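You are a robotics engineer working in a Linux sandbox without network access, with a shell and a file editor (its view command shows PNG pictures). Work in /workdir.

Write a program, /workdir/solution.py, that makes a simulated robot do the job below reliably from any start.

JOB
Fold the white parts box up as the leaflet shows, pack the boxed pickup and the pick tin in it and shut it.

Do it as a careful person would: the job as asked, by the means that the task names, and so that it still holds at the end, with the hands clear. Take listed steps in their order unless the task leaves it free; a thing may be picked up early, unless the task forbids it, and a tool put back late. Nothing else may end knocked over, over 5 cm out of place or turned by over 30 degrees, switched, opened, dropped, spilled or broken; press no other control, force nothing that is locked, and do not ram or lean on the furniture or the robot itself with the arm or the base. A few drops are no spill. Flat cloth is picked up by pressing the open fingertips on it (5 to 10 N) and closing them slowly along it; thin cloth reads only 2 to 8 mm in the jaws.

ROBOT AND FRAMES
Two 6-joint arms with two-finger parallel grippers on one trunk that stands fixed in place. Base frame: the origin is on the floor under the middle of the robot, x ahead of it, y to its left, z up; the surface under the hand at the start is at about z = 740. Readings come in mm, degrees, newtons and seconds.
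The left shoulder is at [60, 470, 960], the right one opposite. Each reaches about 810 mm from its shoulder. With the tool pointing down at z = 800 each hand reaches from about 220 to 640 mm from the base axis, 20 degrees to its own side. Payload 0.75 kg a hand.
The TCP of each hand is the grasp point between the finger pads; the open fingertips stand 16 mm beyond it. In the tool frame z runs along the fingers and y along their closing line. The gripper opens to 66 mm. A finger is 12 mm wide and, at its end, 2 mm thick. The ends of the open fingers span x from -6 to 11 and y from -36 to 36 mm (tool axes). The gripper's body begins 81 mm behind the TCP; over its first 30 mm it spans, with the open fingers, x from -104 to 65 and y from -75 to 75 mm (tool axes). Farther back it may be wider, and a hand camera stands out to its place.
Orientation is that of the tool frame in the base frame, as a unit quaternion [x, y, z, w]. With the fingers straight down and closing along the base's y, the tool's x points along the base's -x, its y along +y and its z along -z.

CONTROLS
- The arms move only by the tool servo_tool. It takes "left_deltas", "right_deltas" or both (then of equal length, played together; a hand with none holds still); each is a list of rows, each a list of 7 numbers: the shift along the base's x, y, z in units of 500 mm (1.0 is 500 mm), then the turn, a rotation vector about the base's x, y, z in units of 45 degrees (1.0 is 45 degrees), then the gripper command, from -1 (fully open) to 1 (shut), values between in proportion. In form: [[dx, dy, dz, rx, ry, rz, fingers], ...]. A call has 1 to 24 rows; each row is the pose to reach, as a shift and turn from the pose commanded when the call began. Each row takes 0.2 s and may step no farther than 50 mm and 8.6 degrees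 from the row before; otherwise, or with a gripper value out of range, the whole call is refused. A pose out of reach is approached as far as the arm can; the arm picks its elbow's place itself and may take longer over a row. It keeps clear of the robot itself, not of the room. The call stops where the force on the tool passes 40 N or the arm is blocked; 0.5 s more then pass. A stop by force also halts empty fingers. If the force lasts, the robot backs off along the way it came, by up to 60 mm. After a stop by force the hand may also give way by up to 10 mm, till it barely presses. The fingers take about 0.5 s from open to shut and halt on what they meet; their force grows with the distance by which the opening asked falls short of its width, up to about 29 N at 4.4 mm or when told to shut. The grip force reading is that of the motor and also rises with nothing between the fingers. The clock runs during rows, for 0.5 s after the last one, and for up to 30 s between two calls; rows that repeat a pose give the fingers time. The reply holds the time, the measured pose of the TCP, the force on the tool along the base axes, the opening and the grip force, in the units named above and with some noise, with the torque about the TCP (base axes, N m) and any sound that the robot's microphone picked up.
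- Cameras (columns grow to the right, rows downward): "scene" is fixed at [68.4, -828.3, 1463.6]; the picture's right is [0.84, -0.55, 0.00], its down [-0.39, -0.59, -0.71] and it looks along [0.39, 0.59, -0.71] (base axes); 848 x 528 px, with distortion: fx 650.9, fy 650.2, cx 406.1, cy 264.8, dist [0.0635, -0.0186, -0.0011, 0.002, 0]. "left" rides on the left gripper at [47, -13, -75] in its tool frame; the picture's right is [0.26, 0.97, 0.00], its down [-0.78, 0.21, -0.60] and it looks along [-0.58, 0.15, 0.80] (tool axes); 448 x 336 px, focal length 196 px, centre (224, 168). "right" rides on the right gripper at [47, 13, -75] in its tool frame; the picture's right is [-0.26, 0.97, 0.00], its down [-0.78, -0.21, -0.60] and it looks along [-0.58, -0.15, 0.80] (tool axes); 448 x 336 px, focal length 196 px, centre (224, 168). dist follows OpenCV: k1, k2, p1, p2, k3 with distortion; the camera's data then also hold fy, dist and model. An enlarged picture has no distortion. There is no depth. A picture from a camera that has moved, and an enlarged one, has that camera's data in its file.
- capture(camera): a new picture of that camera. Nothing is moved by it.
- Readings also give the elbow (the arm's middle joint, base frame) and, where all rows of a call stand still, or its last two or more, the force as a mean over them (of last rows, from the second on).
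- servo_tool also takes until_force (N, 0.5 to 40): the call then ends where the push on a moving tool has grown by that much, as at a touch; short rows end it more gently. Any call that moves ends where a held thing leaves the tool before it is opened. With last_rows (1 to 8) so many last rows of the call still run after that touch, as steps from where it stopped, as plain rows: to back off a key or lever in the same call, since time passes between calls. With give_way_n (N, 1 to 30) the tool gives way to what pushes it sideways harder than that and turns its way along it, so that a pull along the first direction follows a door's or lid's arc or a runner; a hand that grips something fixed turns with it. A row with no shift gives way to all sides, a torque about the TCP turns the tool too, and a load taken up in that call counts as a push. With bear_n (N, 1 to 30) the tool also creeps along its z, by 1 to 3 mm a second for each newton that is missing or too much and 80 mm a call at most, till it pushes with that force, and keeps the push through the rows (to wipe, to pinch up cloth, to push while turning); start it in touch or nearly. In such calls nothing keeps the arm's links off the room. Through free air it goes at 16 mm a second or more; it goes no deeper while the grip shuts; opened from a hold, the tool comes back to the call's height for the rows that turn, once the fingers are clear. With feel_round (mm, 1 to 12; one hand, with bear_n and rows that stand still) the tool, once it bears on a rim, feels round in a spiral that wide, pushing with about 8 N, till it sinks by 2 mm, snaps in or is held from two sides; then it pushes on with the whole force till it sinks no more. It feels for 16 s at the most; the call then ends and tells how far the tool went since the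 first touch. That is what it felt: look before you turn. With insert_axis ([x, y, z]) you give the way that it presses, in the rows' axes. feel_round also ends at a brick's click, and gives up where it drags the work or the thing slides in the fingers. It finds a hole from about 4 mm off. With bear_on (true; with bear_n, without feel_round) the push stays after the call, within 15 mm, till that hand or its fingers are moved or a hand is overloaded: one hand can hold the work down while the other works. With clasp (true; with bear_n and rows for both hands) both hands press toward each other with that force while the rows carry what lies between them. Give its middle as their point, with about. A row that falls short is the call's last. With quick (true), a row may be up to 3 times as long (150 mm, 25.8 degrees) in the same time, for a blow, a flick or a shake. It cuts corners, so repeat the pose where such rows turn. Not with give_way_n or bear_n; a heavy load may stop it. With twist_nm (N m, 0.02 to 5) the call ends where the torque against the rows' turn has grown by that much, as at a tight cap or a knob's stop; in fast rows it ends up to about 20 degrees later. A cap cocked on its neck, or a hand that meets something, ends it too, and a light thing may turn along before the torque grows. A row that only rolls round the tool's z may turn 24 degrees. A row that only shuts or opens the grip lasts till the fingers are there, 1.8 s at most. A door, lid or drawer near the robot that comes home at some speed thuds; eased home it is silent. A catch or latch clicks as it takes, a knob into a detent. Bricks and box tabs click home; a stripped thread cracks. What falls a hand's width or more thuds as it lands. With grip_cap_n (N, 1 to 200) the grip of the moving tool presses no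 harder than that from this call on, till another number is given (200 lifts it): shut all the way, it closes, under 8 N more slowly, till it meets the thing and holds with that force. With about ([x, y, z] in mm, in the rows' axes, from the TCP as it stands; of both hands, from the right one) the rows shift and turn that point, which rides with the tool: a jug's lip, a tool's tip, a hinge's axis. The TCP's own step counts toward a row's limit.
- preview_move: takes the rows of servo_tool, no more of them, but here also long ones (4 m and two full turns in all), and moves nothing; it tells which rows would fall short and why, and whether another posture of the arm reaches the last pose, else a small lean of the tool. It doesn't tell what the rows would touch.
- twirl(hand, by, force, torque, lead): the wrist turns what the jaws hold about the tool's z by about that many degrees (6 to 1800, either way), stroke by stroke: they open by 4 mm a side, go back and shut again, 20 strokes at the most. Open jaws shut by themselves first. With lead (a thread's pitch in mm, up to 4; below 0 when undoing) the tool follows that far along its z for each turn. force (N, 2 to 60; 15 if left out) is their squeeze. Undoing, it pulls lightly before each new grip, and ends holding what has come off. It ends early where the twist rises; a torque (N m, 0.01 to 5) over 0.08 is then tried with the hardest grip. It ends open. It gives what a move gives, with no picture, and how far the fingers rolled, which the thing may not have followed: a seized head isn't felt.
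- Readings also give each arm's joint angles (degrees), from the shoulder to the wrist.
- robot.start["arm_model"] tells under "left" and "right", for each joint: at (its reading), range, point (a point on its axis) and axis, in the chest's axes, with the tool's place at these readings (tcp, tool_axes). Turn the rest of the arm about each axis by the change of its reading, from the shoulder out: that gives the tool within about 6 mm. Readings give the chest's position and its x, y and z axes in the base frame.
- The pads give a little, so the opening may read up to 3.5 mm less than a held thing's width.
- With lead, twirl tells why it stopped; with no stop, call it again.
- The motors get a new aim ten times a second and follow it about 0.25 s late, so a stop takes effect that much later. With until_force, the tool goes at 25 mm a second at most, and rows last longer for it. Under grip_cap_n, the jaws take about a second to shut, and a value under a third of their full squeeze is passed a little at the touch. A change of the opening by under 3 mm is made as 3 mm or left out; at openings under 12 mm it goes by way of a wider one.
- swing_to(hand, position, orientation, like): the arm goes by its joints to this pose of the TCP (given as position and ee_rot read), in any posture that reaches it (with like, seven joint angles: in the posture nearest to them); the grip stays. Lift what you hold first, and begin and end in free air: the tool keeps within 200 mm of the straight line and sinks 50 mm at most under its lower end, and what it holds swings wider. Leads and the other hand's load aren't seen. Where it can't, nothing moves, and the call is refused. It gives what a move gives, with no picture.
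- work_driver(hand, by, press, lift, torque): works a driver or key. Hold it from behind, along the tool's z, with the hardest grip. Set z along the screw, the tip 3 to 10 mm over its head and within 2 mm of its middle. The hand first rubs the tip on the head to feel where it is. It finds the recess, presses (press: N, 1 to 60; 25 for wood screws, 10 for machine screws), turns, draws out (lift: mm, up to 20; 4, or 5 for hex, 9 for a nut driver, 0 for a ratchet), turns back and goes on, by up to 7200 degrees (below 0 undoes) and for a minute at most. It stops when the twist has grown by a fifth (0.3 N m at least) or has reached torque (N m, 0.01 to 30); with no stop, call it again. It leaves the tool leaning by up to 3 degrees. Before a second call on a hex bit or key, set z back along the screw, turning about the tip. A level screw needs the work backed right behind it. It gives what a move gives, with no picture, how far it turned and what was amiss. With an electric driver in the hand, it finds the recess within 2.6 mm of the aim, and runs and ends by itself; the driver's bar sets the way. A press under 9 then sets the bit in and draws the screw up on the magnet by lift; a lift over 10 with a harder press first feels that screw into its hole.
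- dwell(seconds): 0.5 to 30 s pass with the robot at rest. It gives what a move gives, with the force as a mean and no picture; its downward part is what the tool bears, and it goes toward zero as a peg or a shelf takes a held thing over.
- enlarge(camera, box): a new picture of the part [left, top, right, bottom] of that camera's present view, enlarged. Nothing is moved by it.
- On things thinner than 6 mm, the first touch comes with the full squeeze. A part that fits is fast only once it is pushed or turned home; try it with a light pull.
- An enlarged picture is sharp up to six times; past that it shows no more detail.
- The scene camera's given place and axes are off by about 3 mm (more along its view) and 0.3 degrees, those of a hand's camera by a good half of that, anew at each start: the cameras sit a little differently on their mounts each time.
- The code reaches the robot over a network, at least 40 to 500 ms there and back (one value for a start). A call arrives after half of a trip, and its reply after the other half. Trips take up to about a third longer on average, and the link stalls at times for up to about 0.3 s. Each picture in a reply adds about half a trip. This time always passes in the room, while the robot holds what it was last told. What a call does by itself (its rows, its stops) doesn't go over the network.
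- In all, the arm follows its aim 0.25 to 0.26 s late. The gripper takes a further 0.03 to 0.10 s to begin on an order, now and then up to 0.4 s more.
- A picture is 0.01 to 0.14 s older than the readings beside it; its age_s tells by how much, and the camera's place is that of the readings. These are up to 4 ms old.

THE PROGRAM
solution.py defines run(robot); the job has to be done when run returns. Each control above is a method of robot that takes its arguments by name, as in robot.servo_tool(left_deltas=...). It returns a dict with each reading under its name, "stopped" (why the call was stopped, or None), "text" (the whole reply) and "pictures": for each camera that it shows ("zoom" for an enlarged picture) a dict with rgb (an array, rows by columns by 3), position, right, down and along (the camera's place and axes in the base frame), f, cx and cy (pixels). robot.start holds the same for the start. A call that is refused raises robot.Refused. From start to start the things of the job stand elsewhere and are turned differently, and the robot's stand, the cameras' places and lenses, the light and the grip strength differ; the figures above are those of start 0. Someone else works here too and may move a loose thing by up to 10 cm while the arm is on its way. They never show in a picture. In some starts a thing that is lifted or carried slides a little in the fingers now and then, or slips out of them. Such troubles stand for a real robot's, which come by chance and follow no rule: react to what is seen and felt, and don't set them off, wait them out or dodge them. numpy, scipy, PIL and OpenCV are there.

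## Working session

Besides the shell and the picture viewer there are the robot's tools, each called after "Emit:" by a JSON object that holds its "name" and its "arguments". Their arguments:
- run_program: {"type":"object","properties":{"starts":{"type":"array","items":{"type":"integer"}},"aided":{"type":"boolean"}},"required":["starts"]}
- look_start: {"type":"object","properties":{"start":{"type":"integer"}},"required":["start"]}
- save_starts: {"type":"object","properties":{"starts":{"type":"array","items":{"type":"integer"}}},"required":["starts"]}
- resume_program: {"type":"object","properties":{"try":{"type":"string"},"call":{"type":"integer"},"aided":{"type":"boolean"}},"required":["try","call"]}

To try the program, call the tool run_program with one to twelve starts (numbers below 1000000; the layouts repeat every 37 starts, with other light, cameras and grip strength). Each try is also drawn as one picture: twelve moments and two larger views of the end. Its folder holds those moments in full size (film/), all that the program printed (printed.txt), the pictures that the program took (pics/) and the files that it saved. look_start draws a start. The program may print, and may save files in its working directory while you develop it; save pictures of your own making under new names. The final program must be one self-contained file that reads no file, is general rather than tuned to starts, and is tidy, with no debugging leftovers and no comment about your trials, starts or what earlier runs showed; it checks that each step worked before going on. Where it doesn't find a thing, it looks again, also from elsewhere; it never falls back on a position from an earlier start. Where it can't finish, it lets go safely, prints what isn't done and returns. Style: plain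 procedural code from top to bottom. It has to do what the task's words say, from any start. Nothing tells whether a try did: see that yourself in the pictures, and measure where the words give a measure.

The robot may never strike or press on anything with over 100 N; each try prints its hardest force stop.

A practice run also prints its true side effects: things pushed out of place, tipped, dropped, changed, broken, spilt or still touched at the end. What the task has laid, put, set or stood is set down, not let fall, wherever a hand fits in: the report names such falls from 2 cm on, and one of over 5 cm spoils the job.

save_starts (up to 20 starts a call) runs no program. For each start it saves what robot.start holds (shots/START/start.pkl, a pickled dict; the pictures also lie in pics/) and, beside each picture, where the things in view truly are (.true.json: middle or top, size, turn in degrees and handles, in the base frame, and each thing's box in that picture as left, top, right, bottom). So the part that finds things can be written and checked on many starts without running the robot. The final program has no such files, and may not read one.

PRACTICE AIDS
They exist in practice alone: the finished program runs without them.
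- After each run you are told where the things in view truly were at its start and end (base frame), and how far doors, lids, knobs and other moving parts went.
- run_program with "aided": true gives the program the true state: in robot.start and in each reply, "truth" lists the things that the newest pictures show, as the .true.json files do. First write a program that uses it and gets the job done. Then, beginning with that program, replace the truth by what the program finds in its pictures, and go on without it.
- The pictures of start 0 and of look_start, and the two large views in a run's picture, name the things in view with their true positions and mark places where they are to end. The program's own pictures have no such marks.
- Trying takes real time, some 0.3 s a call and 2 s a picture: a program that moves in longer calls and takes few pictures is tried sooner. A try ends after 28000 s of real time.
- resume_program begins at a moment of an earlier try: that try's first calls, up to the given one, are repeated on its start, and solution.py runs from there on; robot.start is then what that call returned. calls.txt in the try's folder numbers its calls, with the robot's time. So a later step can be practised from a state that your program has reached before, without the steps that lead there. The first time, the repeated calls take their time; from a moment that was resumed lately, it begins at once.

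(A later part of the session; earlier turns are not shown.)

```bash
cd /workdir; grep -n -E "pivot|slide|slid|STEP|FAILED|STOP|edge|locate" runs/076_start30/log.txt | cut -c1-230 | head -70
```

```text
1:STEP get_ready 0
2:  locate scene [(0.96, array([370.9, -51. , 159.5])), (0.96, array([371.6, -49.7, 159.5])), (0.96, array([370.2, -52.1, 159.4]))]
7:  edge 204.0
19:  locate scene [(0.96, array([366.1, -57.8, 159.3])), (0.96, array([366.1, -57.7, 159.3])), (0.96, array([366. , -57.9, 159.3]))]
24:  edge 201.0
26:STEP raise_sides 0
29:  pivot [ 336. -180.  740.] 4.358154296875
30:  slide [365.4 -57.1 159.3] [-15.9 195.4   0. ] -0.0 {'left': (25, array([  55., -190.,    3.])), 'right': (25, array([-55.,  20.,   3.]))}
33:  slid l #59 tip=[40.5  7.5  4.6] miss=[ 2.3 -3.3 -0.8] F=[-1  1 12] w=0.0/24.8 | box=328,-226,160 t0
34:  slid r #59 tip=[-71.3 215.3   5.7] miss=[-5.5  1.8  0.2] F=[0 3 7] w=0.0/25.2 | 
36:  pivot [ 336. -180.  740.] 4.358154296875
37:  slide [ 321.8 -231.   159.7] [41.4  6.6  0. ] -32.0 {'left': (22, array([  55., -190.,    3.])), 'right': (25, array([-112.,    0.,    3.]))}
41:  slid l #74 tip=[ -13.2 -183.2    5.7] miss=[ 4.5 -1.5  0.3] F=[ 0  0 10] w=0.0/24.3 | box=294,-228,135 t0
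42:  slid r #74 tip=[-54.5  67.    5.1] miss=[-6.1  2.9 -0.4] F=[ 0  2 10] w=0.0/25.7 | 
44:  pivot [ 336. -180.  740.] 4.358154296875
45:  slide [ 287.5 -231.8  135.1] [ 39.2 -11.6   0. ] -32.0 {'left': (24, array([ 112., -110.,    3.])), 'right': (25, array([-112.,  -50.,    3.]))}
49:  slid l #90 tip=[  76.7 -159.     4.9] miss=[ 3.5  0.5 -0.5] F=[-3  1  8] w=0.0/24.7 | box=275,-197,106 t0
50:  slid r #90 tip=[-80.4   6.    5.3] miss=[-3.6  0.7 -0.2] F=[-1  1  9] w=0.0/23.2 | 
52:  pivot [ 336. -180.  740.] 4.358154296875
53:  slide [ 267.7 -200.3  106.2] [ 37.5 -11.9   0. ] -32.0 {'left': (25, array([112., -50.,   3.])), 'right': (25, array([-112., -110.,    3.]))}
56:  slid l #105 tip=[ 104.9 -114.     6.1] miss=[ 4.1 -2.2  0.7] F=[ 2  0 10] w=0.0/22.7 | box=277,-159,78 t0
57:  slid r #105 tip=[-111.1  -48.5    5.3] miss=[-0.8 -2.7 -0.2] F=[0 3 9] w=0.0/24.7 | 
59:  pivot [ 336. -180.  740.] 4.358154296875
60:  slide [ 270.6 -161.3   77.6] [32.9 -8.5  0. ] -32.0 {'left': (25, array([112.,   0.,   3.])), 'right': (25, array([-112., -110.,    3.]))}
63:  slid l #121 tip=[126.8 -70.7   6.1] miss=[ 4.4 -2.8  0.6] F=[ 4  3 13] w=0.0/26.0 | box=296,-132,50 t0
64:  slid r #121 tip=[-118.3  -42.2    4.9] miss=[-0.7 -4.5 -0.5] F=[-3  2 13] w=0.0/22.6 | 
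66:  pivot [ 336. -180.  740.] 4.358154296875
67:  slide [ 290.3 -134.6   49.7] [32.  -4.9  0. ] -32.0 {'left': (25, array([55., 20.,  3.])), 'right': (25, array([ -55., -190.,    3.]))}
70:  slid l #136 tip=[ 93.4 -21.5   6.1] miss=[5.2 0.9 0.7] F=[ 0 -1 13] w=0.0/22.8 | box=318,-119,28 t0
71:  slid r #136 tip=[-113.8 -138.8    4.8] miss=[-1.2 -6.7 -0.6] F=[-5 -1 13] w=0.0/23.3 | 
73:  locate scene [(0.88, array([ 311.8, -121.3,   27.1])), (0.88, array([ 311.8, -121.3,   27.1])), (0.88, array([ 311.8, -121.2,   27.1]))]
76:  pivot [ 336. -180.  740.] 4.358154296875
77:  slide [ 311.9 -121.1   27.1] [26.5 -1.1  0. ] -27.118335455402036 {'left': (24, array([55., 55.,  3.])), 'right': (25, array([   0., -190.,    3.]))}
80:  slid l #153 tip=[103.1  20.1   5.8] miss=[-0.1  2.1  0.4] F=[ 1 -3 12] w=0.0/25.3 | box=334,-114,9 t0
81:  slid r #153 tip=[ -65.9 -170.6    4.1] miss=[-3.  -5.1 -1.4] F=[-4 -1  9] w=0.0/23.4 | 
83:  slide [ 328.7 -116.6    8.2] [65.8 12.3  0. ] -8.18364813360692 {'left': (25, array([  0., 110.,   3.])), 'right': (25, array([   0., -210.,    3.]))}
86:  slid l #168 tip=[ 76.  115.8   5.5] miss=[-2.7 -0.6  0.1] F=[-1  0 10] w=0.0/23.1 | box=396,-96,2 t0
87:  slid r #168 tip=[  36.5 -196.1    3.9] miss=[ 3.4 -5.3 -1.5] F=[3 1 4] w=0.0/24.1 | 
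101:  slide [ 377.9 -101.4   -2. ] [13.9  6.8  0. ] 0.0 {'right': (25, array([  0., -20.,   3.]))}
103:  slid r #200 tip=[ 11.6 -10.4   5.1] miss=[ 1.9 -0.8 -0.3] F=[-1  1 11] w=0.0/0.2 | Sf=28 box=399,-92,-2 t0
139:  slide [407.1 -89.   -3.1] [-14.7  -6.8   0. ] 3.086439965599237 {'left': (25, array([  0., 110.,   3.])), 'right': (25, array([   0., -210.,    3.]))}
142:  slid l #279 tip=[-17.4 100.7   6. ] miss=[4.2 3.1 0.6] F=[ 1 -1  9] w=0.0/23.4 | Sn=75 Efn=-2 Ebn=-2 box=403,-91,-1 t0
143:  slid r #279 tip=[  -6.5 -214.8    5. ] miss=[ 1.2 -1.8 -0.5] F=[-2  0  5] w=0.0/9.9 | 
165:STEP turn_ears_in 0
196:  slide [391.3 -89.4  -3.1] [-2.2 54.4  0. ] 3.068955237564949 {'left': (25, array([  0., 110.,   3.])), 'right': (25, array([   0., -210.,    3.]))}
199:  slid l #398 tip=[ -7.5 158.3   6.3] miss=[ 3.3 -1.1  0.8] F=[ 2 -1 10] w=0.0/24.0 | box=401,-37,1 t0
200:  slid r #398 tip=[   9.  -155.9    5.8] miss=[ 4.2 -4.1  0.4] F=[ 1  0 14] w=0.0/7.7 | 
233:STEP close_front 0
246:  slide [379.  -58.5  -7.7] [ 9.8 25.   0. ] 7.656076066862494 {'left': (25, array([ 0., 20.,  3.])), 'right': (25, array([   0., -210.,    3.]))}
249:  slid l #487 tip=[ 8.3 45.   6.5] miss=[0.2 5.5 1. ] F=[ 4 -2  4] w=0.0/0.0 | Sn=90 Efn=98 T=1 I=18 box=398,-27,-1 t0
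250:  slid r #487 tip=[  35.6 -179.9    5.9] miss=[ 2.1 -0.3  0.4] F=[1 3 9] w=0.0/8.0 | 
305:   STOP stopped in row 5 (left hand): the held thing left the tool; the commanded pose is now the measured one
323:STEP raise_wings_and_flap 0
337:  slide [388.3 -28.4  -8. ] [ 4.6 -6.   0. ] 7.982767137378214 {'left': (25, array([ 0., 20.,  3.])), 'right': (25, array([   0., -210.,    3.]))}
340:  slid l #624 tip=[ 3.8 13.3  6.2] miss=[3.  4.9 0.8] F=[ 1 -1  9] w=0.0/0.1 | Wf=34 box=400,-29,-2 t0
341:  slid r #624 tip=[  26.9 -209.6    6. ] miss=[-2.6  0.9  0.5] F=[-4 -1 16] w=0.0/0.1 | 
381:  slide [407.6 -19.2  -1.9] [-15.1 -16.3   0. ] 0.0 {'right': (25, array([  0., -20.,   3.]))}
383:  slid r #711 tip=[-16.3 -32.    6.4] miss=[-0.3 -1.   1. ] F=[1 1 9] w=0.0/6.4 | Wn=93 box=396,-31,-1 t0
399:STEP pack 0
402:  slide [395.2 -29.7  -1.2] [-4.1 39.7  0. ] 0.0 {'right': (25, array([  0., -20.,   3.]))}
404:  slid r #748 tip=[-4.  24.   5.2] miss=[ 3.  -0.7  0.9] F=[ 1  1 12] w=0.0/25.4 | P=54 box=398,12,0 t0
423:STEP shut 0
424:  slide [393.2   7.9  -1.1] [ -0.  -62.9   0. ] 0.0 {'right': (25, array([   0., -160.,    3.]))}
426:  slid r #801 tip=[   0.7 -217.2    5.8] miss=[1.7 0.3 0.3] F=[2 2 4] w=0.0/0.0 | box=401,-41,-1 t0
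461:   STOP stopped in row 3 (left hand): the held thing left the tool; the commanded pose is now the measured one
463:   STOP stopped in row 3 (left hand): the held thing left the tool; the commanded pose is now the measured one
464:   STOP stopped in row 2 (left hand): the held thing left the tool; the commanded pose is now the measured one
```

View /workdir/runs/076_start30/film.png

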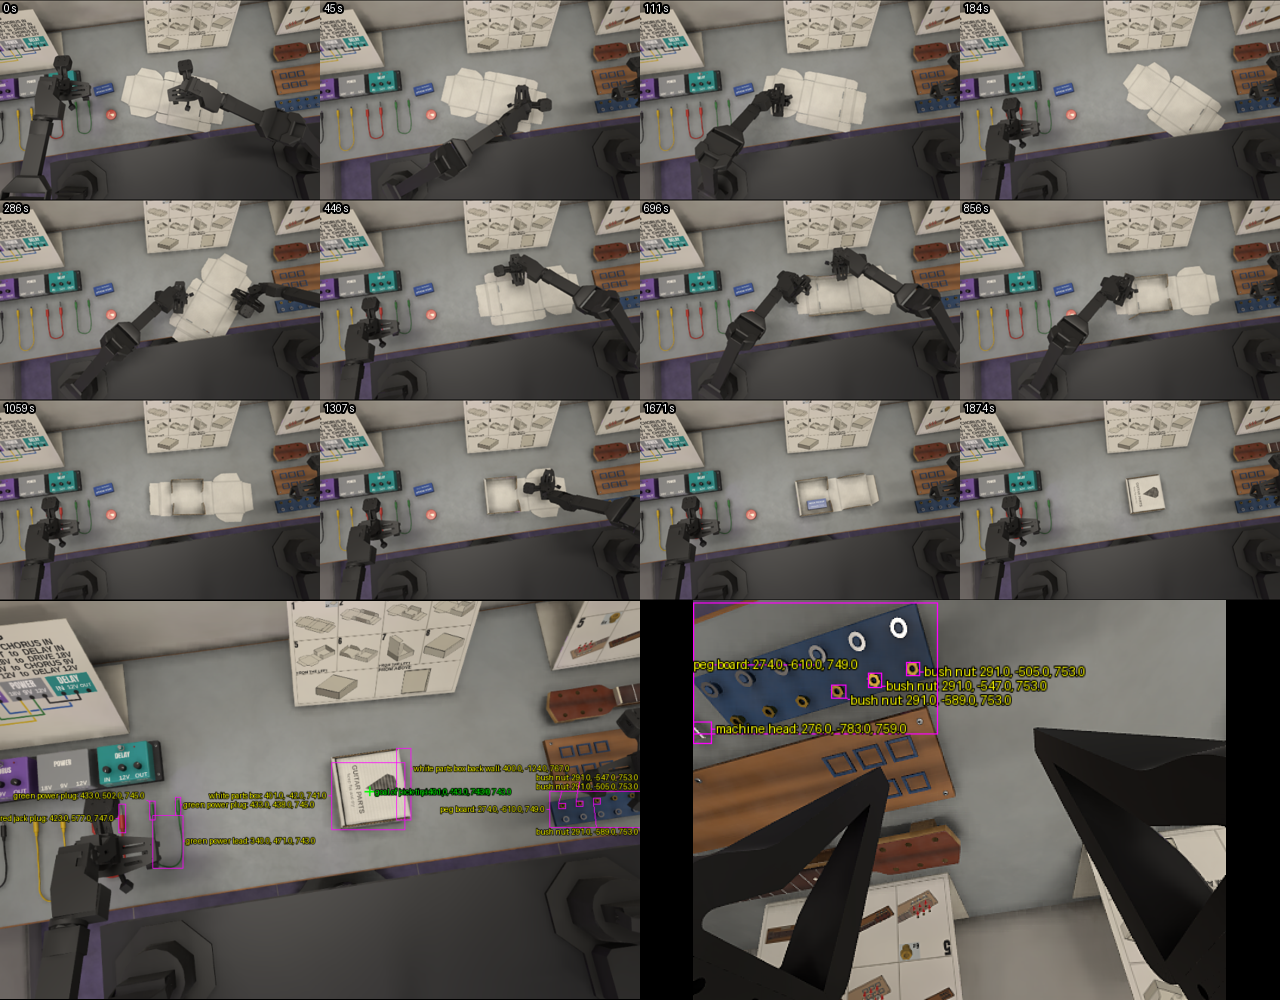

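```bash
cd /workdir; for s in 21 23 27 31; do echo "== $s"; cat runs/075_start$s/printed.txt; grep -n -i -E "force|stop" runs/075_start$s/calls.txt | cut -c1-260 | head; wc -l runs/075_start$s/calls.txt; done; head -5 runs/075_start21/calls.txt | cut -c1-300; for s in 20 22 24 25 26 28 29; do echo "== $s"; cat runs/075_start$s/printed.txt; done; ls runs/075_start21/film
```

```text
== 21
The box is folded, packed and shut.
836 runs/075_start21/calls.txt
== 23
The box is folded, packed and shut.
751 runs/075_start23/calls.txt
== 27
The box is folded, packed and shut.
837 runs/075_start27/calls.txt
== 31
The box is folded, packed and shut.
803 runs/075_start31/calls.txt
1 3.1 s servo_tool
2 6.3 s servo_tool
3 6.3 s capture
4 12.8 s enlarge
5 13.1 s capture
== 20
The box is folded, packed and shut.
== 22
The box is folded, packed and shut.
== 24
The box is folded, packed and shut.
== 25
The box is folded, packed and shut.
== 26
The box is folded, packed and shut.
== 28
The box is folded, packed and shut.
== 29
The box is folded, packed and shut.
00_0s.png
01_39s.png
02_89s.png
03_143s.png
04_224s.png
05_443s.png
06_551s.png
07_763s.png
08_945s.png
09_1166s.png
10_1553s.png
11_1665s.png
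```

```bash
cd /workdir; cat src/g_pack.py src/h_lid.py
```

```text
# ---------------------------------------------------------------- moving the things to pack

def find_item(item):
    """Look from the scene camera, then from over where the item was last seen, then all over the bench."""
    spots = [PLACES[item][:2]] if item in PLACES else []
    spots += [(x, y) for y in (150, -50, 330) for x in (380, 270, 490)]
    for picture in views(*[('left', x, y) for x, y in spots]):
        if see_item(picture, item):
            return
    raise Failed(f'the {item} is nowhere to be seen')


def grasp(place, lean, gap, up=0.):
    """The left hand's pose for an item at a place; the jaws close across the place's direction."""
    point = in_box([place[0], place[1], place[3] + 12.5 + 4 * abs(sin(lean)) + up])
    return point, turn(0, 0, place[2] - MEAN[2]) @ turn(0, lean, 0) @ DOWN, tip_of() - [0, 0, 7], gap


def room_round(item, place, points):
    """The least room, from all but the item itself, at some points (along, across, up) of a place."""
    points = np.array(points, float) @ turn(0, 0, place[2]).T + place[[0, 1, 3]]
    room = np.minimum(NOW['room'][cells(points)], card_distance(in_box(points), panel_frames(MEAN[3:17]))).min()
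    for other in set(PLACES) - {item}:
        outline = cv2.convexHull(np.float32(item_corners(other, PLACES[other])[:, :2]))
        room = min(room, *(-cv2.pointPolygonTest(outline, tuple(point[:2]), True) for point in points))
    return room


def finger_room(item, place):
    return room_round(item, place, [(0, side * across, up) for side in (1, -1) for across, up in ((37, 18), (45, 30))])


def body_room(item, place):
    outline = np.array(ITEMS[item][3])
    points = outline[::3] if item == 'tin' else outline[0] * list(itertools.product(np.linspace(-1, 1, 7), (-1, 0, 1)))
    return room_round(item, place, [(*at, 24) for at in points] + [(0, 0, 24)])


def carry_height():
    """How high an item is lifted: no higher than the walls need."""
    return 76. if angle('far side') > 5 else 34.


def ways_to_take(item):
    x, y, spin, level = PLACES[item]
    return [np.array([x, y, yaw, level]) for yaw in (range(0, 360, 20) if item == 'tin' else (spin, spin + 180))]


def plan_carry(item, goals):
    """The lean of the hand, its direction at the item and the place, of some (cost, place), that go best together."""
    takes = [(max(0, 16 - finger_room(item, take)) + abs((take[2] + 230) % 360 - 180) / 90, take) for take in ways_to_take(item)]
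    goals = [(cost, place + [0, 0, half, 0]) for cost, place in goals for half in (0, 180)]
    plans = []
    for lean in (0, 12, -12, 24, -24, 36, -36):
        def poses(place):
            return [grasp(place, lean, FULL, up) for up in ((0, carry_height()) if place[3] > BENCH else (0,))]

        (first, take), (second, goal) = easiest('left', takes, poses), easiest('left', goals, poses)
        if min(first, second) > 0:
            plans.append((min(first, second, 14) - abs(lean) / 4 + min(finger_room(item, take), 12), lean, take, goal))
    if not plans:
        raise Failed(f'the {item} is out of reach')
    log(f'  carry {item}', max(plans, key=lambda plan: plan[0]))  # DEV
    return max(plans, key=lambda plan: plan[0])[1:]


def spot_item(item, place, lean):
    """Look at an item from over a place, and from beside that if it glares or a finger hides it."""
    for offset, up in (((0, 0), 70), ((-30, 25), 90), ((-45, -20), 120)):
        point, R, tip, gap = grasp(place + [*offset, 0, 0], lean, FULL, up)
        fly('left', above('left', point, R, tip, 0), R, tip, gap)
        if see_item(photo('left'), item):
            return
    find_item(item)


def holding(item):
    return ARMS['left']['gap'] == 0 and abs(opening('left') - ITEMS[item][2]) < 5


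def stays_at(item, take):
    """Whether an item was last seen at about a place, which is then made exact."""
    shift, spin = PLACES[item] - take, (PLACES[item][2] - take[2] + 90) % 180 - 90
    shift[2] = spin if item == 'pickup' else 0
    take += shift
    return np.linalg.norm(shift) < 16


def pick_up(item, take, lean):
    """Close the jaws on an item, with a last look from close by; False if it is gone from its place."""
    spot_item(item, take, lean)
    if not stays_at(item, take):
        return False
    gap = ITEMS[item][2] + 10 if finger_room(item, take) < 3 or take[3] > BENCH else FULL
    fly('left', *grasp(take, lean, gap, 30), height=60)
    if see_item(photo('left'), item) and not stays_at(item, take):
        return False
    glide('left', line('left', *grasp(take, lean, gap), pace=7, after=line('left', *grasp(take, lean, gap, 24))))
    play({'left': line('left', *grasp(take, lean, 0), least=7)}, grip_cap_n=20)
    rep(f'took {item}', 'left', grasp(take, lean, 0)[2])  # DEV
    if holding(item):
        glide('left', line('left', *grasp(take, lean, 0, 20), pace=7))
    return holding(item)


def move_over(goal, lean):
    """Lift what the hand holds and carry it, level, to over a place."""
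    point, R, tip, _ = grasp(goal, lean, 0, carry_height())
    start, axes = tool_in_box('left', tip)
    plan = line('left', above('left', start, axes, tip, point[2]), axes, tip, 0, pace=15)
    change = solve('left', above('left', point, R, tip, 0), R, tip) - plan[-1][0]
    spin = np.degrees(np.arctan2(axes[:, 1] @ np.cross(R[:, 1], UP), axes[:, 1] @ R[:, 1]))
    spin += 360 * round((change[0] - change[5] - spin) / 360)
    for left in np.linspace(1, 0, 9)[1:]:
        via, turned = point + left * (start - point) * [1, 1, 0], turn(0, 0, -left * spin) @ R
        plan = line('left', above('left', via, turned, tip, 0), turned, tip, 0, pace=22, after=plan)
    glide('left', plan)


def set_down(item, goal, lean):
    """Lower an item at a place till it bears; False if it is lost on the way or comes down on something."""
    point, R, tip, _ = grasp(goal, lean, 0)
    move_over(goal, lean)
    if goal[3] > BENCH:
        watch('left')
    glide('left', line('left', point + 14 * UP, R, tip, 0, pace=12))
    plan = line('left', point - UP, R, tip, 0, pace=4)
    done = holding(item) and play({'left': line('left', point - UP, R, tip, 0, -2 * UP, after=plan)})
    rep('set', 'left', tip)  # DEV
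    if holding(item) and tool_in_box('left', tip)[0][2] > point[2] + 6.5:
        log('  comes down on something')  # DEV
        if goal[3] == BENCH:
            NOW['room'] = np.minimum(NOW['room'], np.linalg.norm(PLAN[..., :2] - goal[:2], axis=2) - 20)
        return False
    return done


def carry(item, places):
    """Take an item from above and set it down at one of some places; False if it moves or slips away."""
    lean, take, goal = plan_carry(item, places(item))
    try:
        done = pick_up(item, take, lean) and set_down(item, goal, lean)
    except Failed as trouble:
        print(f'carrying the {item}: {trouble}')
        log('  carry:', trouble)  # DEV
        done = False
    if holding(item) and not done:
        set_down(item, take, lean)
    point, R = tool_in_box('left', tip_of())
    play({'left': line('left', point, R, tip_of(), max(opening('left'), ITEMS[item][2] + 9), least=4)})
    play({'left': rise('left', 90)})
    if done:
        spot_item(item, goal, lean)
    else:
        find_item(item)
        find_blank()
    return done


def packed(item):
    corners = in_box(item_corners(item, PLACES[item]))
    return (np.abs(corners[:, 0]) < 76).all() and (np.abs(corners[:, 1] + 8) < 72).all() and angle('front') > 80


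def in_the_way(item, place, margin=0.):
    x, y = item_corners(item, place).T[:2] - [[work_x()], [margin]]
    return ((y < 110) & (x < 170 + margin) | (y < 182) & (np.abs(x) < 125 + margin)).any()


def free_places(item):
    """The roomiest places, with a cost, on the bench to the left of the work."""
    places = []
    for x, y, yaw in itertools.product(range(270, 610, 12), range(140, 400, 7), (0, 90)):
        place = np.array([x, y, yaw, BENCH], float)
        if x > NOW['edge'] + 55 and NOW['room'][cells(place)] > 10 and not in_the_way(item, place, 5):
            reach = max(0, np.linalg.norm(place[:2] - SHOULDER['left'][:2]) - 540)
            room = 2 * min(body_room(item, place), 12) + min(finger_room(item, place), 12)
            places.append((abs(y - 235) / 15 + abs(x - PLACES[item][0]) / 60 + reach / 4 - room, place))
    return sorted(places, key=lambda pair: pair[0])[:30]


def clear_way():
    """Stand the things to pack aside, if they lie where the blank is to be folded."""
    for item in ITEMS:
        find_item(item)
    for _ in range(12):
        blocking = [item for item in ('tin', 'pickup') if in_the_way(item, PLACES[item])]
        if not blocking:
            return
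        carry(blocking[0], free_places)
    raise Failed('the things to pack stay in the way')


def places_inside(item):
    """The roomiest places, with a cost, on the box's floor; the pickup goes along one side."""
    origin, axes = box_pose()
    spots = itertools.product((-36, 36), (-8,), (90,))
    if item == 'tin':
        spots = itertools.product((-40, 0, 40), (-42, -25, -8, 10, 26), (0, 90))
    places = [np.r_[(origin + axes @ [u, v, 0])[:2], MEAN[2] + yaw, BENCH + 2 * HALF_CARD] for u, v, yaw in spots]
    return sorted(((-min(body_room(item, place), 16) - min(finger_room(item, place), 16), place) for place in places),
                  key=lambda pair: pair[0])[:6]


def pack():
    """Set both things in the box. One that is far off is first brought nearer; one that fell in is set down anew."""
    for item in ITEMS:
        find_item(item)
        for _ in range(8):
            if not packed(item):
                find_blank()
                bring_to(PACKING)
                far = np.linalg.norm(PLACES[item][:2] - SHOULDER['left'][:2]) > 620 and PLACES[item][3] == BENCH
                laid = carry(item, free_places if far else places_inside)
                if not laid and packed(item) and max(finger_room(item, take) for take in ways_to_take(item)) > 2:
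                    carry(item, places_inside)
        if not packed(item):
            raise Failed(f'the {item} is not in the box')

# ---------------------------------------------------------------- shutting the lid

def hold_contents(hand):
    """The closed fingertips press on the packed pickup, so that the rear of the box does not rise with the lid."""
    point = in_box(item_corners('pickup', PLACES['pickup'])[1::2].mean(0))
    options = [(cost + abs(np.degrees(np.arccos(-R[2, 2])) - 36) / 2, R) for cost, R in postures(hand, point)]
    R = choose(hand, options, lambda R: [(point, R, tip_of(), 0)], frames_with(back=75, lid=25))
    touch_down(hand, point, R, lowest_tip(R), 0, 11)
    rep('  hold', hand)  # DEV


def hold_front_wall(hand):
    """The ends of the open fingers press on the outer edge of the front wall, leaning away from the lid's path."""
    point = np.array([0, 80.5, 54.5])
    options = [(abs(lean - 48) / 2, turn(-lean, 0, 0) @ turn(0, 0, yaw) @ DOWN) for lean in (42, 48, 54) for yaw in (90, -90)]
    R = choose(hand, options, lambda R: [(point, R, tip_of(), FULL)], frames_with(back=90, lid=56))
    for _ in range(3):
        touch_down(hand, point, R, lowest_tip(R), FULL, 11)
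        follow(hand, [(point, R, lowest_tip(R), FULL, -14 * UP - 2.5 * FRONTWARD)])
        _, forward_by, height = tool_in_box(hand, lowest_tip(R))[0]
        if forward_by > 76.5 and height > 45:
            return
        lift_off(hand)
    raise Failed(f'the {hand} hand slips off the front wall')


def raise_lid(hand):
    """Take the flap by its faces and swing the lid up, pulled straight so that the back wall's crease gives."""
    now = np.array([angle('back'), angle('lid'), angle('flap')])
    goal = np.array([min(74, 137 - now[2]), 10, now[2] - 12])

    def pose(option, part, gap, pull=0., away=0.):
        back, lid, flap = now + part * (goal - now)
        frames = frames_with(back=back, lid=lid, flap=flap)
        axes, shift = frames['flap']
        R = leaning(-FRONTWARD, option[0], 90 - back - lid - flap, option[1])
        return axes @ [0, -303 - away, 0] + shift, R, tip_of(), gap, -pull * frames['lid'][0][:, 1]

    option = choose(hand, SIDEWAYS, lambda option: [pose(option, part, 30)[:4] for part in (0, .25, .5, .75, 1)])
    fly(hand, *pose(option, 0, 36, 0, 40)[:4], check=True)
    follow(hand, [pose(option, 0, 36, 0, 12), pose(option, 0, 28), pose(option, 0, 0)], grip_cap_n=14)
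    if play({hand: through(hand, [pose(option, part, 0, 3) for part in np.r_[1:8, 6:2:-1] / 7], 10)}):
        play({hand: through(hand, [pose(option, 3 / 7, 44)], 10)})
    point, R = tool_in_box(hand, tip_of())
    play({hand: line(hand, above(hand, point - 70 * R[:, 2], R, tip_of(), 0), R, tip_of(), 44, pace=14)})
    measure(hand, back=(-2, 32, 56), lid=(-8, 0, max(28, now[1])), flap=(20, now[2] - 3, now[2] + 8))


def push_lid_over(hand):
    """One fingertip pushes the lid over from behind, and the other comes to back the rear wall."""
    def pose(option, back, lid, along, force=0., off=0.):
        axes, shift = frames_with(back=back, lid=lid)['lid']
        point = axes @ [0, -134 - along, -HALF_CARD] + shift - off * FRONTWARD
        across, up = point[1] + 83.1, point[2] - 30
        if back < 90:
            lean, gap = 52, np.interp(back, [45, 75], [0, FULL]) * (along > 20)
        else:
            lean, gap = min(55, np.degrees(np.arctan2(up, across))), min(FULL, np.hypot(up, across))
        return point, leaning(-FRONTWARD, option[0], lean, option[1]), tip_of(gap, option[0]), gap, force * axes[:, 2]

    now = angle('back'), angle('lid')
    stages = [(35, 18, 124, .5), (50, 22, 115, .7), (64, 25, 90, 1), (78, 28, 62, 1.3), (90, 32, 46, 2), (90, 44, 42, 2)]
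    stages = [stage for stage in stages if sum(stage[:2]) > sum(now) + 10]
    if now[0] < 80 and now[1] > 30:      # bent any further, the lid would set its wings on the ears: push at its crease
        stages = [(back, now[1], 4, 3) for back in (60, 70, 80, 89) if back > now[0]] + [(90, now[1], 18, 1)]
    stages.append((90, max(56, now[1]), 42, 2))
    along = min(128, stages[0][2] + 10)
    stages = [(*now, along, 0, 45), (*now, along, 0, 10)] + stages
    option = choose(hand, SIDEWAYS, lambda option: [pose(option, *stage)[:4] for stage in stages[::2] + stages[-1:]],
                    frames_with(back=90, lid=90))
    fly(hand, *pose(option, *stages[0])[:4], height=150)
    follow(hand, [pose(option, *stage) for stage in stages[1:]])
    point, _, tip = pose(option, *stages[-1])[:3]
    reached = tool_in_box(hand, tip)[0]
    if np.linalg.norm(reached - point) > 15 or reached[2] > point[2] + 8:
        raise Failed('the lid does not go over')
    expect([FOLD['back'], FOLD['lid']], [90.5, 92 - np.degrees(np.arctan2(reached[2] - 53.9, reached[1] + 81.6))], 1.5)


def tuck_flap(hand):
    """One fingertip bends the flap under and the other bears on the lid; they bring it down and press it home."""
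    def tuck(option, lid, flap, along, force=0., off=0., wide=False):
        frames = frames_with(back=90, lid=lid, flap=flap)
        axes, shift = frames['flap']
        point = axes @ [0, -287 - along, -HALF_CARD - off] + shift
        corner = axes @ [0, -287, 0] + shift - point
        across, top = unit([0, -1, 1]), -frames['lid'][0][:, 2]
        gap = 46 if wide else max(corner @ across + 3, (corner @ top + 2.5) / (across @ top))
        return point, leaning(FRONTWARD, option[0], 45, option[1]), tip_of(gap, -option[0]), gap, force * axes[:, 2]

    def press(option, lid, lean, gap, force=0.):
        axes, shift = frames_with(back=90, lid=lid)['lid']
        point = axes @ [0, -270, -HALF_CARD] + shift
        return point, leaning(FRONTWARD, option[0], lean, option[1]), tip_of(gap, option[0]), gap, force * axes[:, 2]

    def reach(pose):
        follow(hand, [pose])
        if np.linalg.norm(tool_in_box(hand, pose[2])[0] - pose[0]) > 10:
            raise Failed('the flap does not go in')

    option = choose(hand, SIDEWAYS, lambda option: [tuck(option, 54, 110, 28)[:4], tuck(option, 82, 110, 15)[:4],
                                                    press(option, 90, 10, FULL)[:4]], least=-8)
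    lift_off(hand)
    point, R = tuck(option, 54, angle('flap'), 28, 0, 25, True)[:2]
    way = [(115, 78, tool_in_box(hand, tip_of())[1]), (150, 95, R), (140, point[2] + 10, R)]
    glide(hand, through(hand, [(np.array([0., v, z]), axes, tip_of(), 0, NO_PUSH) for v, z, axes in way], 14))
    if not look([close_up(), photo(hand)], 6) or angle('back') + angle('lid') < 133:
        raise Failed('the lid does not go over')
    lid, fold = angle('back') + angle('lid') - 89, angle('flap')
    follow(hand, [tuck(option, lid, fold, 28, 0, 25, True)])
    follow(hand, [tuck(option, lid, flap, 28, 2, 0, True) for flap in np.linspace(fold, 111, 4)[1:]])
    follow(hand, [tuck(option, lid, 111, 28, 2), tuck(option, max(62, lid), 110, 27, 2)])
    for _ in range(4):      # the box slides back till the other hand bears it
        before = MEAN[:2].copy()
        reach(tuck(option, 67, 110, 26, 2))
        expect([FOLD['back'], FOLD['lid'], FOLD['flap']], [88, 69, 105], [2, 4, 8])
        look([close_up(), photo(hand)], 6, {'lid': (60, 76), 'flap': (76, 124)})
        if np.linalg.norm(MEAN[:2] - before) < 3:
            break
    for lid, along in ((71, 25), (76, 21), (82, 15)):
        reach(tuck(option, lid, 110, along, 2))
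    way = [press(option, *stage) for stage in ((81, 25, 28), (81, 10, 32), (82, 10, FULL), (86, 10, FULL, 2), (90, 10, FULL, 4))]
    follow(hand, way)
    expect([FOLD['back'], FOLD['lid'], FOLD['flap']], [88, 93, 87], 1.5)
    NOW['tucked'] = tool_in_box(hand, way[-1][2])[0][2] < 54      # only with its flap inside does the lid sink between the walls


def contents_show():
    """Whether the colours of the packed things show from over the box."""
    origin, axes = box_pose()
    picture = view_from('left', np.array([-30., 100, 210])) or view_from('left', np.array([-60., 140, 210]))
    if not picture:
        raise Failed('the left hand cannot look at the lid')
    park('left')
    region = np.zeros(picture['grey'].shape, np.uint8)
    corners = origin + np.array([(-100, -100, 20), (100, -100, 20), (100, 110, 20), (-100, 110, 20)]) @ axes.T
    cv2.fillConvexPoly(region, np.int32(project(picture, corners)), 1)
    log('  contents', [int((coloured(picture, ITEMS[item][0], .1) & region).sum()) for item in ITEMS]); keep('contents', picture['rgb'])  # DEV
    return any((coloured(picture, ITEMS[item][0], .1) & region).sum() > 300 for item in ITEMS)


def lid_is_slack():
    """Whether the back wall still lies, or its crease is less broken than the lid's, which would then take all the fold."""
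    return angle('back') < max(12, min(angle('lid') - 5, 22))


def close_lid():
    if lid_is_slack():
        hold_contents('left')
        for _ in range(3):
            if lid_is_slack():
                raise_lid('right')
        lift_off('left')
    if lid_is_slack():
        raise Failed('the lid does not come up')
    hold_front_wall('left')
    checkpoint('raised')  # DEV
    NOW['tucked'] = False
    try:
        push_lid_over('right')
        tuck_flap('left')
    except Failed as trouble:
        print(f'closing the lid: {trouble}')
        log('  closing:', trouble)  # DEV
    let_go()


def shut():
    """Close the lid, and see that it does not spring open again."""
    if angle('back') + angle('lid') < 12:
        bring_to(LID_WORK)
    if angle('back') + angle('lid') < 172:
        close_lid()
    if contents_show():
        expect([FOLD['back'], FOLD['lid']], [44, 22], 5)
        raise Failed('the lid does not stay shut')
    if not NOW['tucked']:
        raise Failed('the lid is down, but its flap is not tucked in')
```

```bash
cd /workdir; cat dev/final.py; python3 - <<'E'
import cv2,numpy as np,glob
ims=[]
for s in [20,21,22,23,24,25,26,27,28,29,31]:
    f=sorted(glob.glob(f'runs/075_start{s}/pics/*_left.png'))[-1]
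    im=cv2.imread(f); cv2.putText(im,str(s),(5,25),0,.9,(0,255,255),2); ims.append(im)
ims.append(np.zeros_like(ims[0]))
cv2.imwrite('/tmp/m0.png',np.vstack([np.hstack(ims[i:i+4]) for i in range(0,12,4)]))
E
python3 dev/final.py /tmp/final_try.py; wc /tmp/final_try.py; awk 'length>130' /tmp/final_try.py | head; grep -n -i -E "DEV|log\(|rep\(|fine\(|checkpoint|truth|start [0-9]" /tmp/final_try.py | head
```

```text
import glob,re,ast,sys
text=''
for f in sorted(glob.glob('/workdir/src/[a-i]_*.py')):
    lines=[l for l in open(f).read().split('\n') if not l.rstrip().endswith('# DEV')]
    text+='\n'.join(lines).strip('\n')+'\n\n\n'
text=text.rstrip('\n')+'\n'
ast.parse(text); open(sys.argv[1] if len(sys.argv)>1 else '/workdir/solution.py','w').write(text); print(len(text.split('\n')),'lines')
2062 lines
 2061 13796 99682 /tmp/final_try.py
560:    smooth = np.linalg.norm(np.gradient(np.log(cv2.GaussianBlur(shade, (0, 0), .8))), axis=0) < .035
```

View /tmp/m0.png

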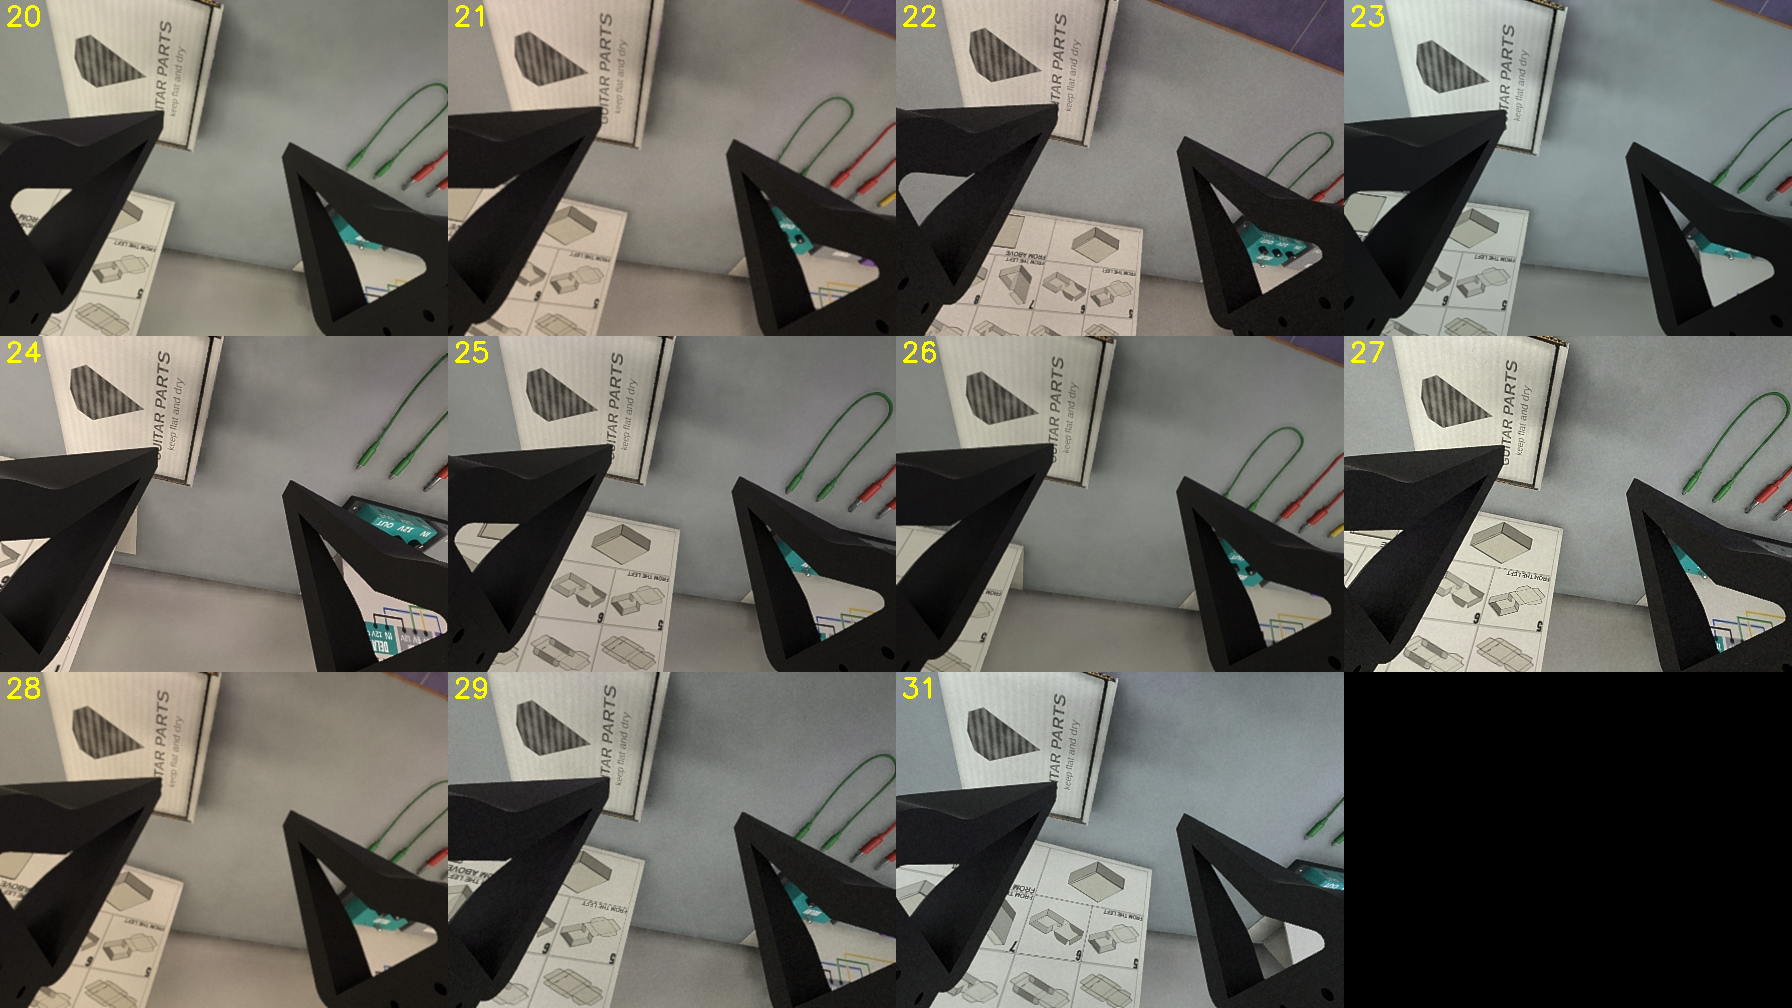

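```bash
cd /workdir; ls runs | sed 's/.*start//' | sort -n | uniq | tr '\n' ' '; python3 dev/final.py solution.py; cp solution.py bak/final_1210.py; cp -r src bak/src_1210; python3 -m pyflakes solution.py 2>&1 | head
```

```text
0 1 2 3 4 5 6 7 8 9 10 11 12 13 14 15 16 17 18 19 20 21 22 23 24 25 26 27 28 29 30 31 37 39 40 42 43 45 46 47 49 50 51 53 54 55 56 74 75 76 80 83 86 88 91 111 113 114 115 117 118 120 122 123 125 126 127 129 148 149 150 151 152 153 155 156 157 158 161 164 165 167 2062 lines
python3.13: No module named pyflakes
```

Emit:
{"name": "run_program", "arguments": {"starts": [32,33,34,35,36,67,58,60,64,68,38,41]}}

```text
start 32: the program ran to its end; ended at 1778 s after 858 calls; force stops 1, the hardest at 40 N; side effects: none; picture: runs/077_start32/film.png
truly, at the start (base frame, mm): white parts box middle [380.0, -82.0, 741.0], turned -175.0 degrees; boxed pickup middle [499.0, 181.0, 750.0], turned 1.0 degrees; white parts box inside top [380.0, -84.0, 743.0], turned -175.0 degrees; pick tin middle [324.0, 248.0, 749.0], turned -24.0 degrees; white parts box inner wall middle [365.0, 82.0, 741.0], turned to -0.0 degrees (shut 90.0, open 0.0); green power plug middle [433.0, 338.0, 745.0], turned -90.0 degrees; white parts box wall top middle [368.0, 54.0, 741.0], turned to -0.0 degrees (shut 90.0, open 0.0); green power lead middle [340.0, 371.0, 743.0]; white parts box front wall middle [370.0, 25.0, 741.0], turned to -0.0 degrees (shut 90.0, open 0.0); white parts box right side middle [268.0, -92.0, 741.0], turned to -0.0 degrees (shut 90.0, open 0.0); green power plug middle [433.0, 402.0, 745.0], turned -90.0 degrees; white parts box left front ear middle [482.0, 35.0, 741.0], turned to -0.0 degrees (shut 90.0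, open 0.0); white parts box right front ear middle [259.0, 15.0, 741.0], turned to -0.0 degrees (shut 90.0, open 0.0); white parts box right back ear middle [278.0, -199.0, 741.0], turned to 0.0 degrees (shut 90.0, open 0.0); white parts box back wall middle [390.0, -189.0, 741.0], turned to -0.0 degrees (shut 90.0, open 0.0); red jack plug middle [423.0, 477.0, 747.0], turned -90.0 degrees
truly, at the end (base frame, mm): white parts box middle [397.0, -42.0, 742.0], turned 175.0 degrees; boxed pickup middle [500.0, 237.0, 750.0], turned 1.0 degrees; white parts box inside top [397.0, -44.0, 743.0], turned 175.0 degrees; pick tin middle [324.0, 248.0, 749.0], turned -24.0 degrees; bush nut middle [291.0, -605.0, 753.0], turned -90.0 degrees; bush nut middle [291.0, -647.0, 753.0], turned -90.0 degrees; green power lead middle [340.0, 371.0, 743.0]; red jack plug middle [423.0, 477.0, 747.0], turned -90.0 degrees; bush nut middle [291.0, -689.0, 753.0], turned -90.0 degrees; green power plug middle [433.0, 402.0, 745.0], turned -90.0 degrees; peg board middle [274.0, -710.0, 749.0], turned -90.0 degrees; green power plug middle [433.0, 338.0, 745.0], turned -90.0 degrees; white parts box lid flap middle [372.0, -348.0, 742.0], turned to 0.1 degrees (shut 90.0, open 0.0); white parts box right lid wing middle [279.0, -246.0, 742.0], turned to 0.4 degrees (shut 90.0, open 0.0); white parts box lid middle [380.0, -251.0, 741.0], turned to 0.0 degrees (shut 90.0, open 0.0); machine head middle [277.0, -883.0, 759.0], turned 90.0 degrees
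truly, parts that move: white parts box inner wall turns from 90 (shut) to 0 (open) degrees: -0 at the start, -0.2 to 109.4 on the way, 50.5 at the end; white parts box wall top turns from 90 (shut) to 0 (open) degrees: -0 at the start, -2 to 15.7 on the way, 0 at the end; white parts box front wall turns from 90 (shut) to 0 (open) degrees: -0 at the start, -0.2 to 6.6 on the way, 0 at the end; white parts box right side turns from 90 (shut) to 0 (open) degrees: -0 at the start, -0 to 157.4 on the way, 91.1 at the end; white parts box left front ear turns from 90 (shut) to 0 (open) degrees: -0 at the start, -71.4 to 172 on the way, 92.6 at the end; white parts box right front ear turns from 90 (shut) to 0 (open) degrees: -0 at the start, -57.7 to 172 on the way, 92.7 at the end; white parts box right back ear turns from 90 (shut) to 0 (open) degrees: 0 at the start, -58 to 172 on the way, 95 at the end; white parts box back wall turns from 90 (shut) to 0 (open) degrees: -0 at the start, -0.1 to 0.1 on the way, -0 at the end
close_front: the inner wall does not come up
close_front: the front wall does not stay bent
close_front: the front wall does not stay bent
close_front: the front wall does not stay bent
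Not done: close front, raise wings and flap, pack, shut

start 33: the program ran to its end; ended at 1617 s after 719 calls; force stops 0; side effects: none; picture: runs/077_start33/film.png
truly, at the start (base frame, mm): white parts box middle [424.0, -137.0, 741.0], turned -163.0 degrees; boxed pickup middle [403.0, 308.0, 750.0], turned -69.0 degrees; white parts box inside top [425.0, -139.0, 743.0], turned -163.0 degrees; pick tin middle [570.0, 200.0, 749.0], turned 50.0 degrees; white parts box right side middle [317.0, -170.0, 741.0], turned to -0.0 degrees (shut 90.0, open 0.0); white parts box right front ear middle [286.0, -67.0, 741.0], turned to -0.0 degrees (shut 90.0, open 0.0); white parts box front wall middle [393.0, -35.0, 741.0], turned to -0.0 degrees (shut 90.0, open 0.0); white parts box wall top middle [385.0, -7.0, 741.0], turned to -0.0 degrees (shut 90.0, open 0.0); white parts box right back ear middle [349.0, -272.0, 741.0], turned to 0.0 degrees (shut 90.0, open 0.0); white parts box inner wall middle [376.0, 20.0, 741.0], turned to -0.0 degrees (shut 90.0, open 0.0); white parts box back wall middle [456.0, -240.0, 741.0], turned to -0.0 degrees (shut 90.0, open 0.0); white parts box left side middle [532.0, -104.0, 741.0], turned to 0.0 degrees (shut 90.0, open 0.0); white parts box left front ear middle [500.0, -2.0, 741.0], turned to -0.0 degrees (shut 90.0, open 0.0); red jack plug middle [423.0, 577.0, 747.0], turned -90.0 degrees; white parts box right lid wing middle [390.0, -370.0, 741.0], turned to 0.0 degrees (shut 90.0, open 0.0); white parts box left back ear middle [563.0, -207.0, 741.0], turned to 0.0 degrees (shut 90.0, open 0.0)
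truly, at the end (base frame, mm): white parts box middle [388.0, -36.0, 741.0], turned -179.0 degrees; white parts box inside top [388.0, -38.0, 743.0], turned -179.0 degrees; bush nut middle [291.0, -505.0, 753.0], turned -90.0 degrees; bush nut middle [291.0, -547.0, 753.0], turned -90.0 degrees; green power lead middle [340.0, 471.0, 743.0]; bush nut middle [291.0, -589.0, 753.0], turned -90.0 degrees; green power plug middle [433.0, 502.0, 745.0], turned -90.0 degrees; green power plug middle [433.0, 438.0, 745.0], turned -90.0 degrees; peg board middle [274.0, -610.0, 749.0], turned -90.0 degrees; machine head middle [276.0, -783.0, 759.0], turned 90.0 degrees; white parts box right back ear middle [331.0, -116.0, 767.0], turned to 89.6 degrees (shut 90.0, open 0.0); white parts box back wall middle [389.0, -119.0, 767.0], turned to 87.7 degrees (shut 90.0, open 0.0); machine head middle [276.0, -838.0, 759.0], turned 90.0 degrees
truly, parts that move: white parts box right side turns from 90 (shut) to 0 (open) degrees: -0 at the start, -0 to 153.8 on the way, 89.7 at the end; white parts box right front ear turns from 90 (shut) to 0 (open) degrees: -0 at the start, -45.3 to 172 on the way, 89.6 at the end; white parts box front wall turns from 90 (shut) to 0 (open) degrees: -0 at the start, -0.1 to 90.6 on the way, 89.4 at the end; white parts box wall top turns from 90 (shut) to 0 (open) degrees: -0 at the start, -0 to 96.1 on the way, 91.3 at the end; white parts box right back ear turns from 90 (shut) to 0 (open) degrees: 0 at the start, -45.7 to 172 on the way, 89.6 at the end; white parts box inner wall turns from 90 (shut) to 0 (open) degrees: -0 at the start, -0.2 to 112.5 on the way, 87.9 at the end; white parts box back wall turns from 90 (shut) to 0 (open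) degrees: -0 at the start, -0.8 to 90.6 on the way, 87.7 at the end; white parts box left side turns from 90 (shut) to 0 (open) degrees: 0 at the start, 0 to 152.6 on the way, 89.7 at the end
The box is folded, packed and shut.

start 34: the program ran to its end; ended at 295 s after 145 calls; force stops 0; side effects: none; picture: runs/077_start34/film.png
truly, at the start (base frame, mm): white parts box middle [274.0, -198.0, 741.0], turned -149.0 degrees; boxed pickup middle [546.0, 23.0, 750.0], turned -62.0 degrees; white parts box inside top [275.0, -200.0, 743.0], turned -149.0 degrees; leaflet middle [597.0, -274.0, 873.0], turned -78.0 degrees; white parts box lid middle [383.0, -377.0, 741.0], turned to 0.0 degrees (shut 90.0, open 0.0); white parts box back wall middle [330.0, -290.0, 741.0], turned to -0.0 degrees (shut 90.0, open 0.0); white parts box left lid wing middle [472.0, -327.0, 741.0], turned to 0.0 degrees (shut 90.0, open 0.0); white parts box left back ear middle [425.0, -231.0, 741.0], turned to 0.0 degrees (shut 90.0, open 0.0); wiring chart middle [636.0, 550.0, 873.0], turned -90.0 degrees; white parts box lid flap middle [434.0, -461.0, 741.0], turned to 0.0 degrees (shut 90.0, open 0.0); white parts box right lid wing middle [298.0, -433.0, 741.0], turned to 0.0 degrees (shut 90.0, open 0.0); white parts box right back ear middle [234.0, -348.0, 741.0], turned to 0.0 degrees (shut 90.0, open 0.0); white parts box left side middle [370.0, -140.0, 741.0], turned to 0.0 degrees (shut 90.0, open 0.0); white parts box right side middle [178.0, -257.0, 741.0], turned to 0.0 degrees (shut 90.0, open 0.0); red jack plug middle [323.0, 377.0, 747.0], turned -90.0 degrees; white parts box front wall middle [219.0, -107.0, 741.0], turned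 to -0.0 degrees (shut 90.0, open 0.0)
truly, at the end (base frame, mm): white parts box middle [358.0, -98.0, 741.0], turned -178.0 degrees; boxed pickup middle [549.0, 204.0, 750.0], turned -91.0 degrees; white parts box inside top [358.0, -100.0, 743.0], turned -178.0 degrees; pick tin middle [408.0, 214.0, 749.0], turned -8.0 degrees; bush nut middle [191.0, -705.0, 753.0], turned -90.0 degrees; bush nut middle [191.0, -747.0, 753.0], turned -90.0 degrees; bush nut middle [191.0, -789.0, 753.0], turned -90.0 degrees; red jack plug middle [323.0, 377.0, 747.0], turned -90.0 degrees; peg board middle [174.0, -810.0, 749.0], turned -90.0 degrees; green power plug middle [333.0, 302.0, 745.0], turned -90.0 degrees; green power lead middle [240.0, 271.0, 743.0]; green power plug middle [333.0, 238.0, 745.0], turned -90.0 degrees; wiring chart middle [636.0, 550.0, 873.0], turned -90.0 degrees; machine head middle [176.0, -983.0, 759.0], turned 90.0 degrees; white parts box lid flap middle [368.0, -404.0, 742.0], turned to 0.1 degrees (shut 90.0, open 0.0); machine head middle [176.0, -1038.0, 759.0], turned 90.0 degrees
truly, parts that move: white parts box lid turns from 90 (shut) to 0 (open) degrees: 0 at the start, 0 to 0.1 on the way, -0 at the end; white parts box back wall turns from 90 (shut) to 0 (open) degrees: -0 at the start, -0.1 to -0 on the way, 0 at the end; white parts box left lid wing turns from 90 (shut) to 0 (open) degrees: 0 at the start, 0 to 0.1 on the way, 0.1 at the end; white parts box left back ear turns from 90 (shut) to 0 (open) degrees: 0 at the start, 0 to 0.1 on the way, 0.1 at the end; white parts box lid flap turns from 90 (shut) to 0 (open) degrees: 0 at the start, 0 to 0.1 on the way, 0.1 at the end; white parts box right lid wing turns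 from 90 (shut) to 0 (open) degrees: 0 at the start, 0 to 0.1 on the way, 0.1 at the end; white parts box right back ear turns from 90 (shut) to 0 (open) degrees: 0 at the start, 0 to 0.1 on the way, 0.1 at the end; white parts box left side turns from 90 (shut) to 0 (open) degrees: 0 at the start, 0 to 0.3 on the way, 0.3 at the end
raise_sides: the right hand has no room for its work
raise_sides: the right hand has no room for its work
raise_sides: the right hand has no room for its work
raise_sides: the right hand has no room for its work
Not done: raise sides, turn ears in, close front, raise wings and flap, pack, shut

start 35: the program ran to its end; ended at 1647 s after 818 calls; force stops 0; side effects: none; picture: runs/077_start35/film.png
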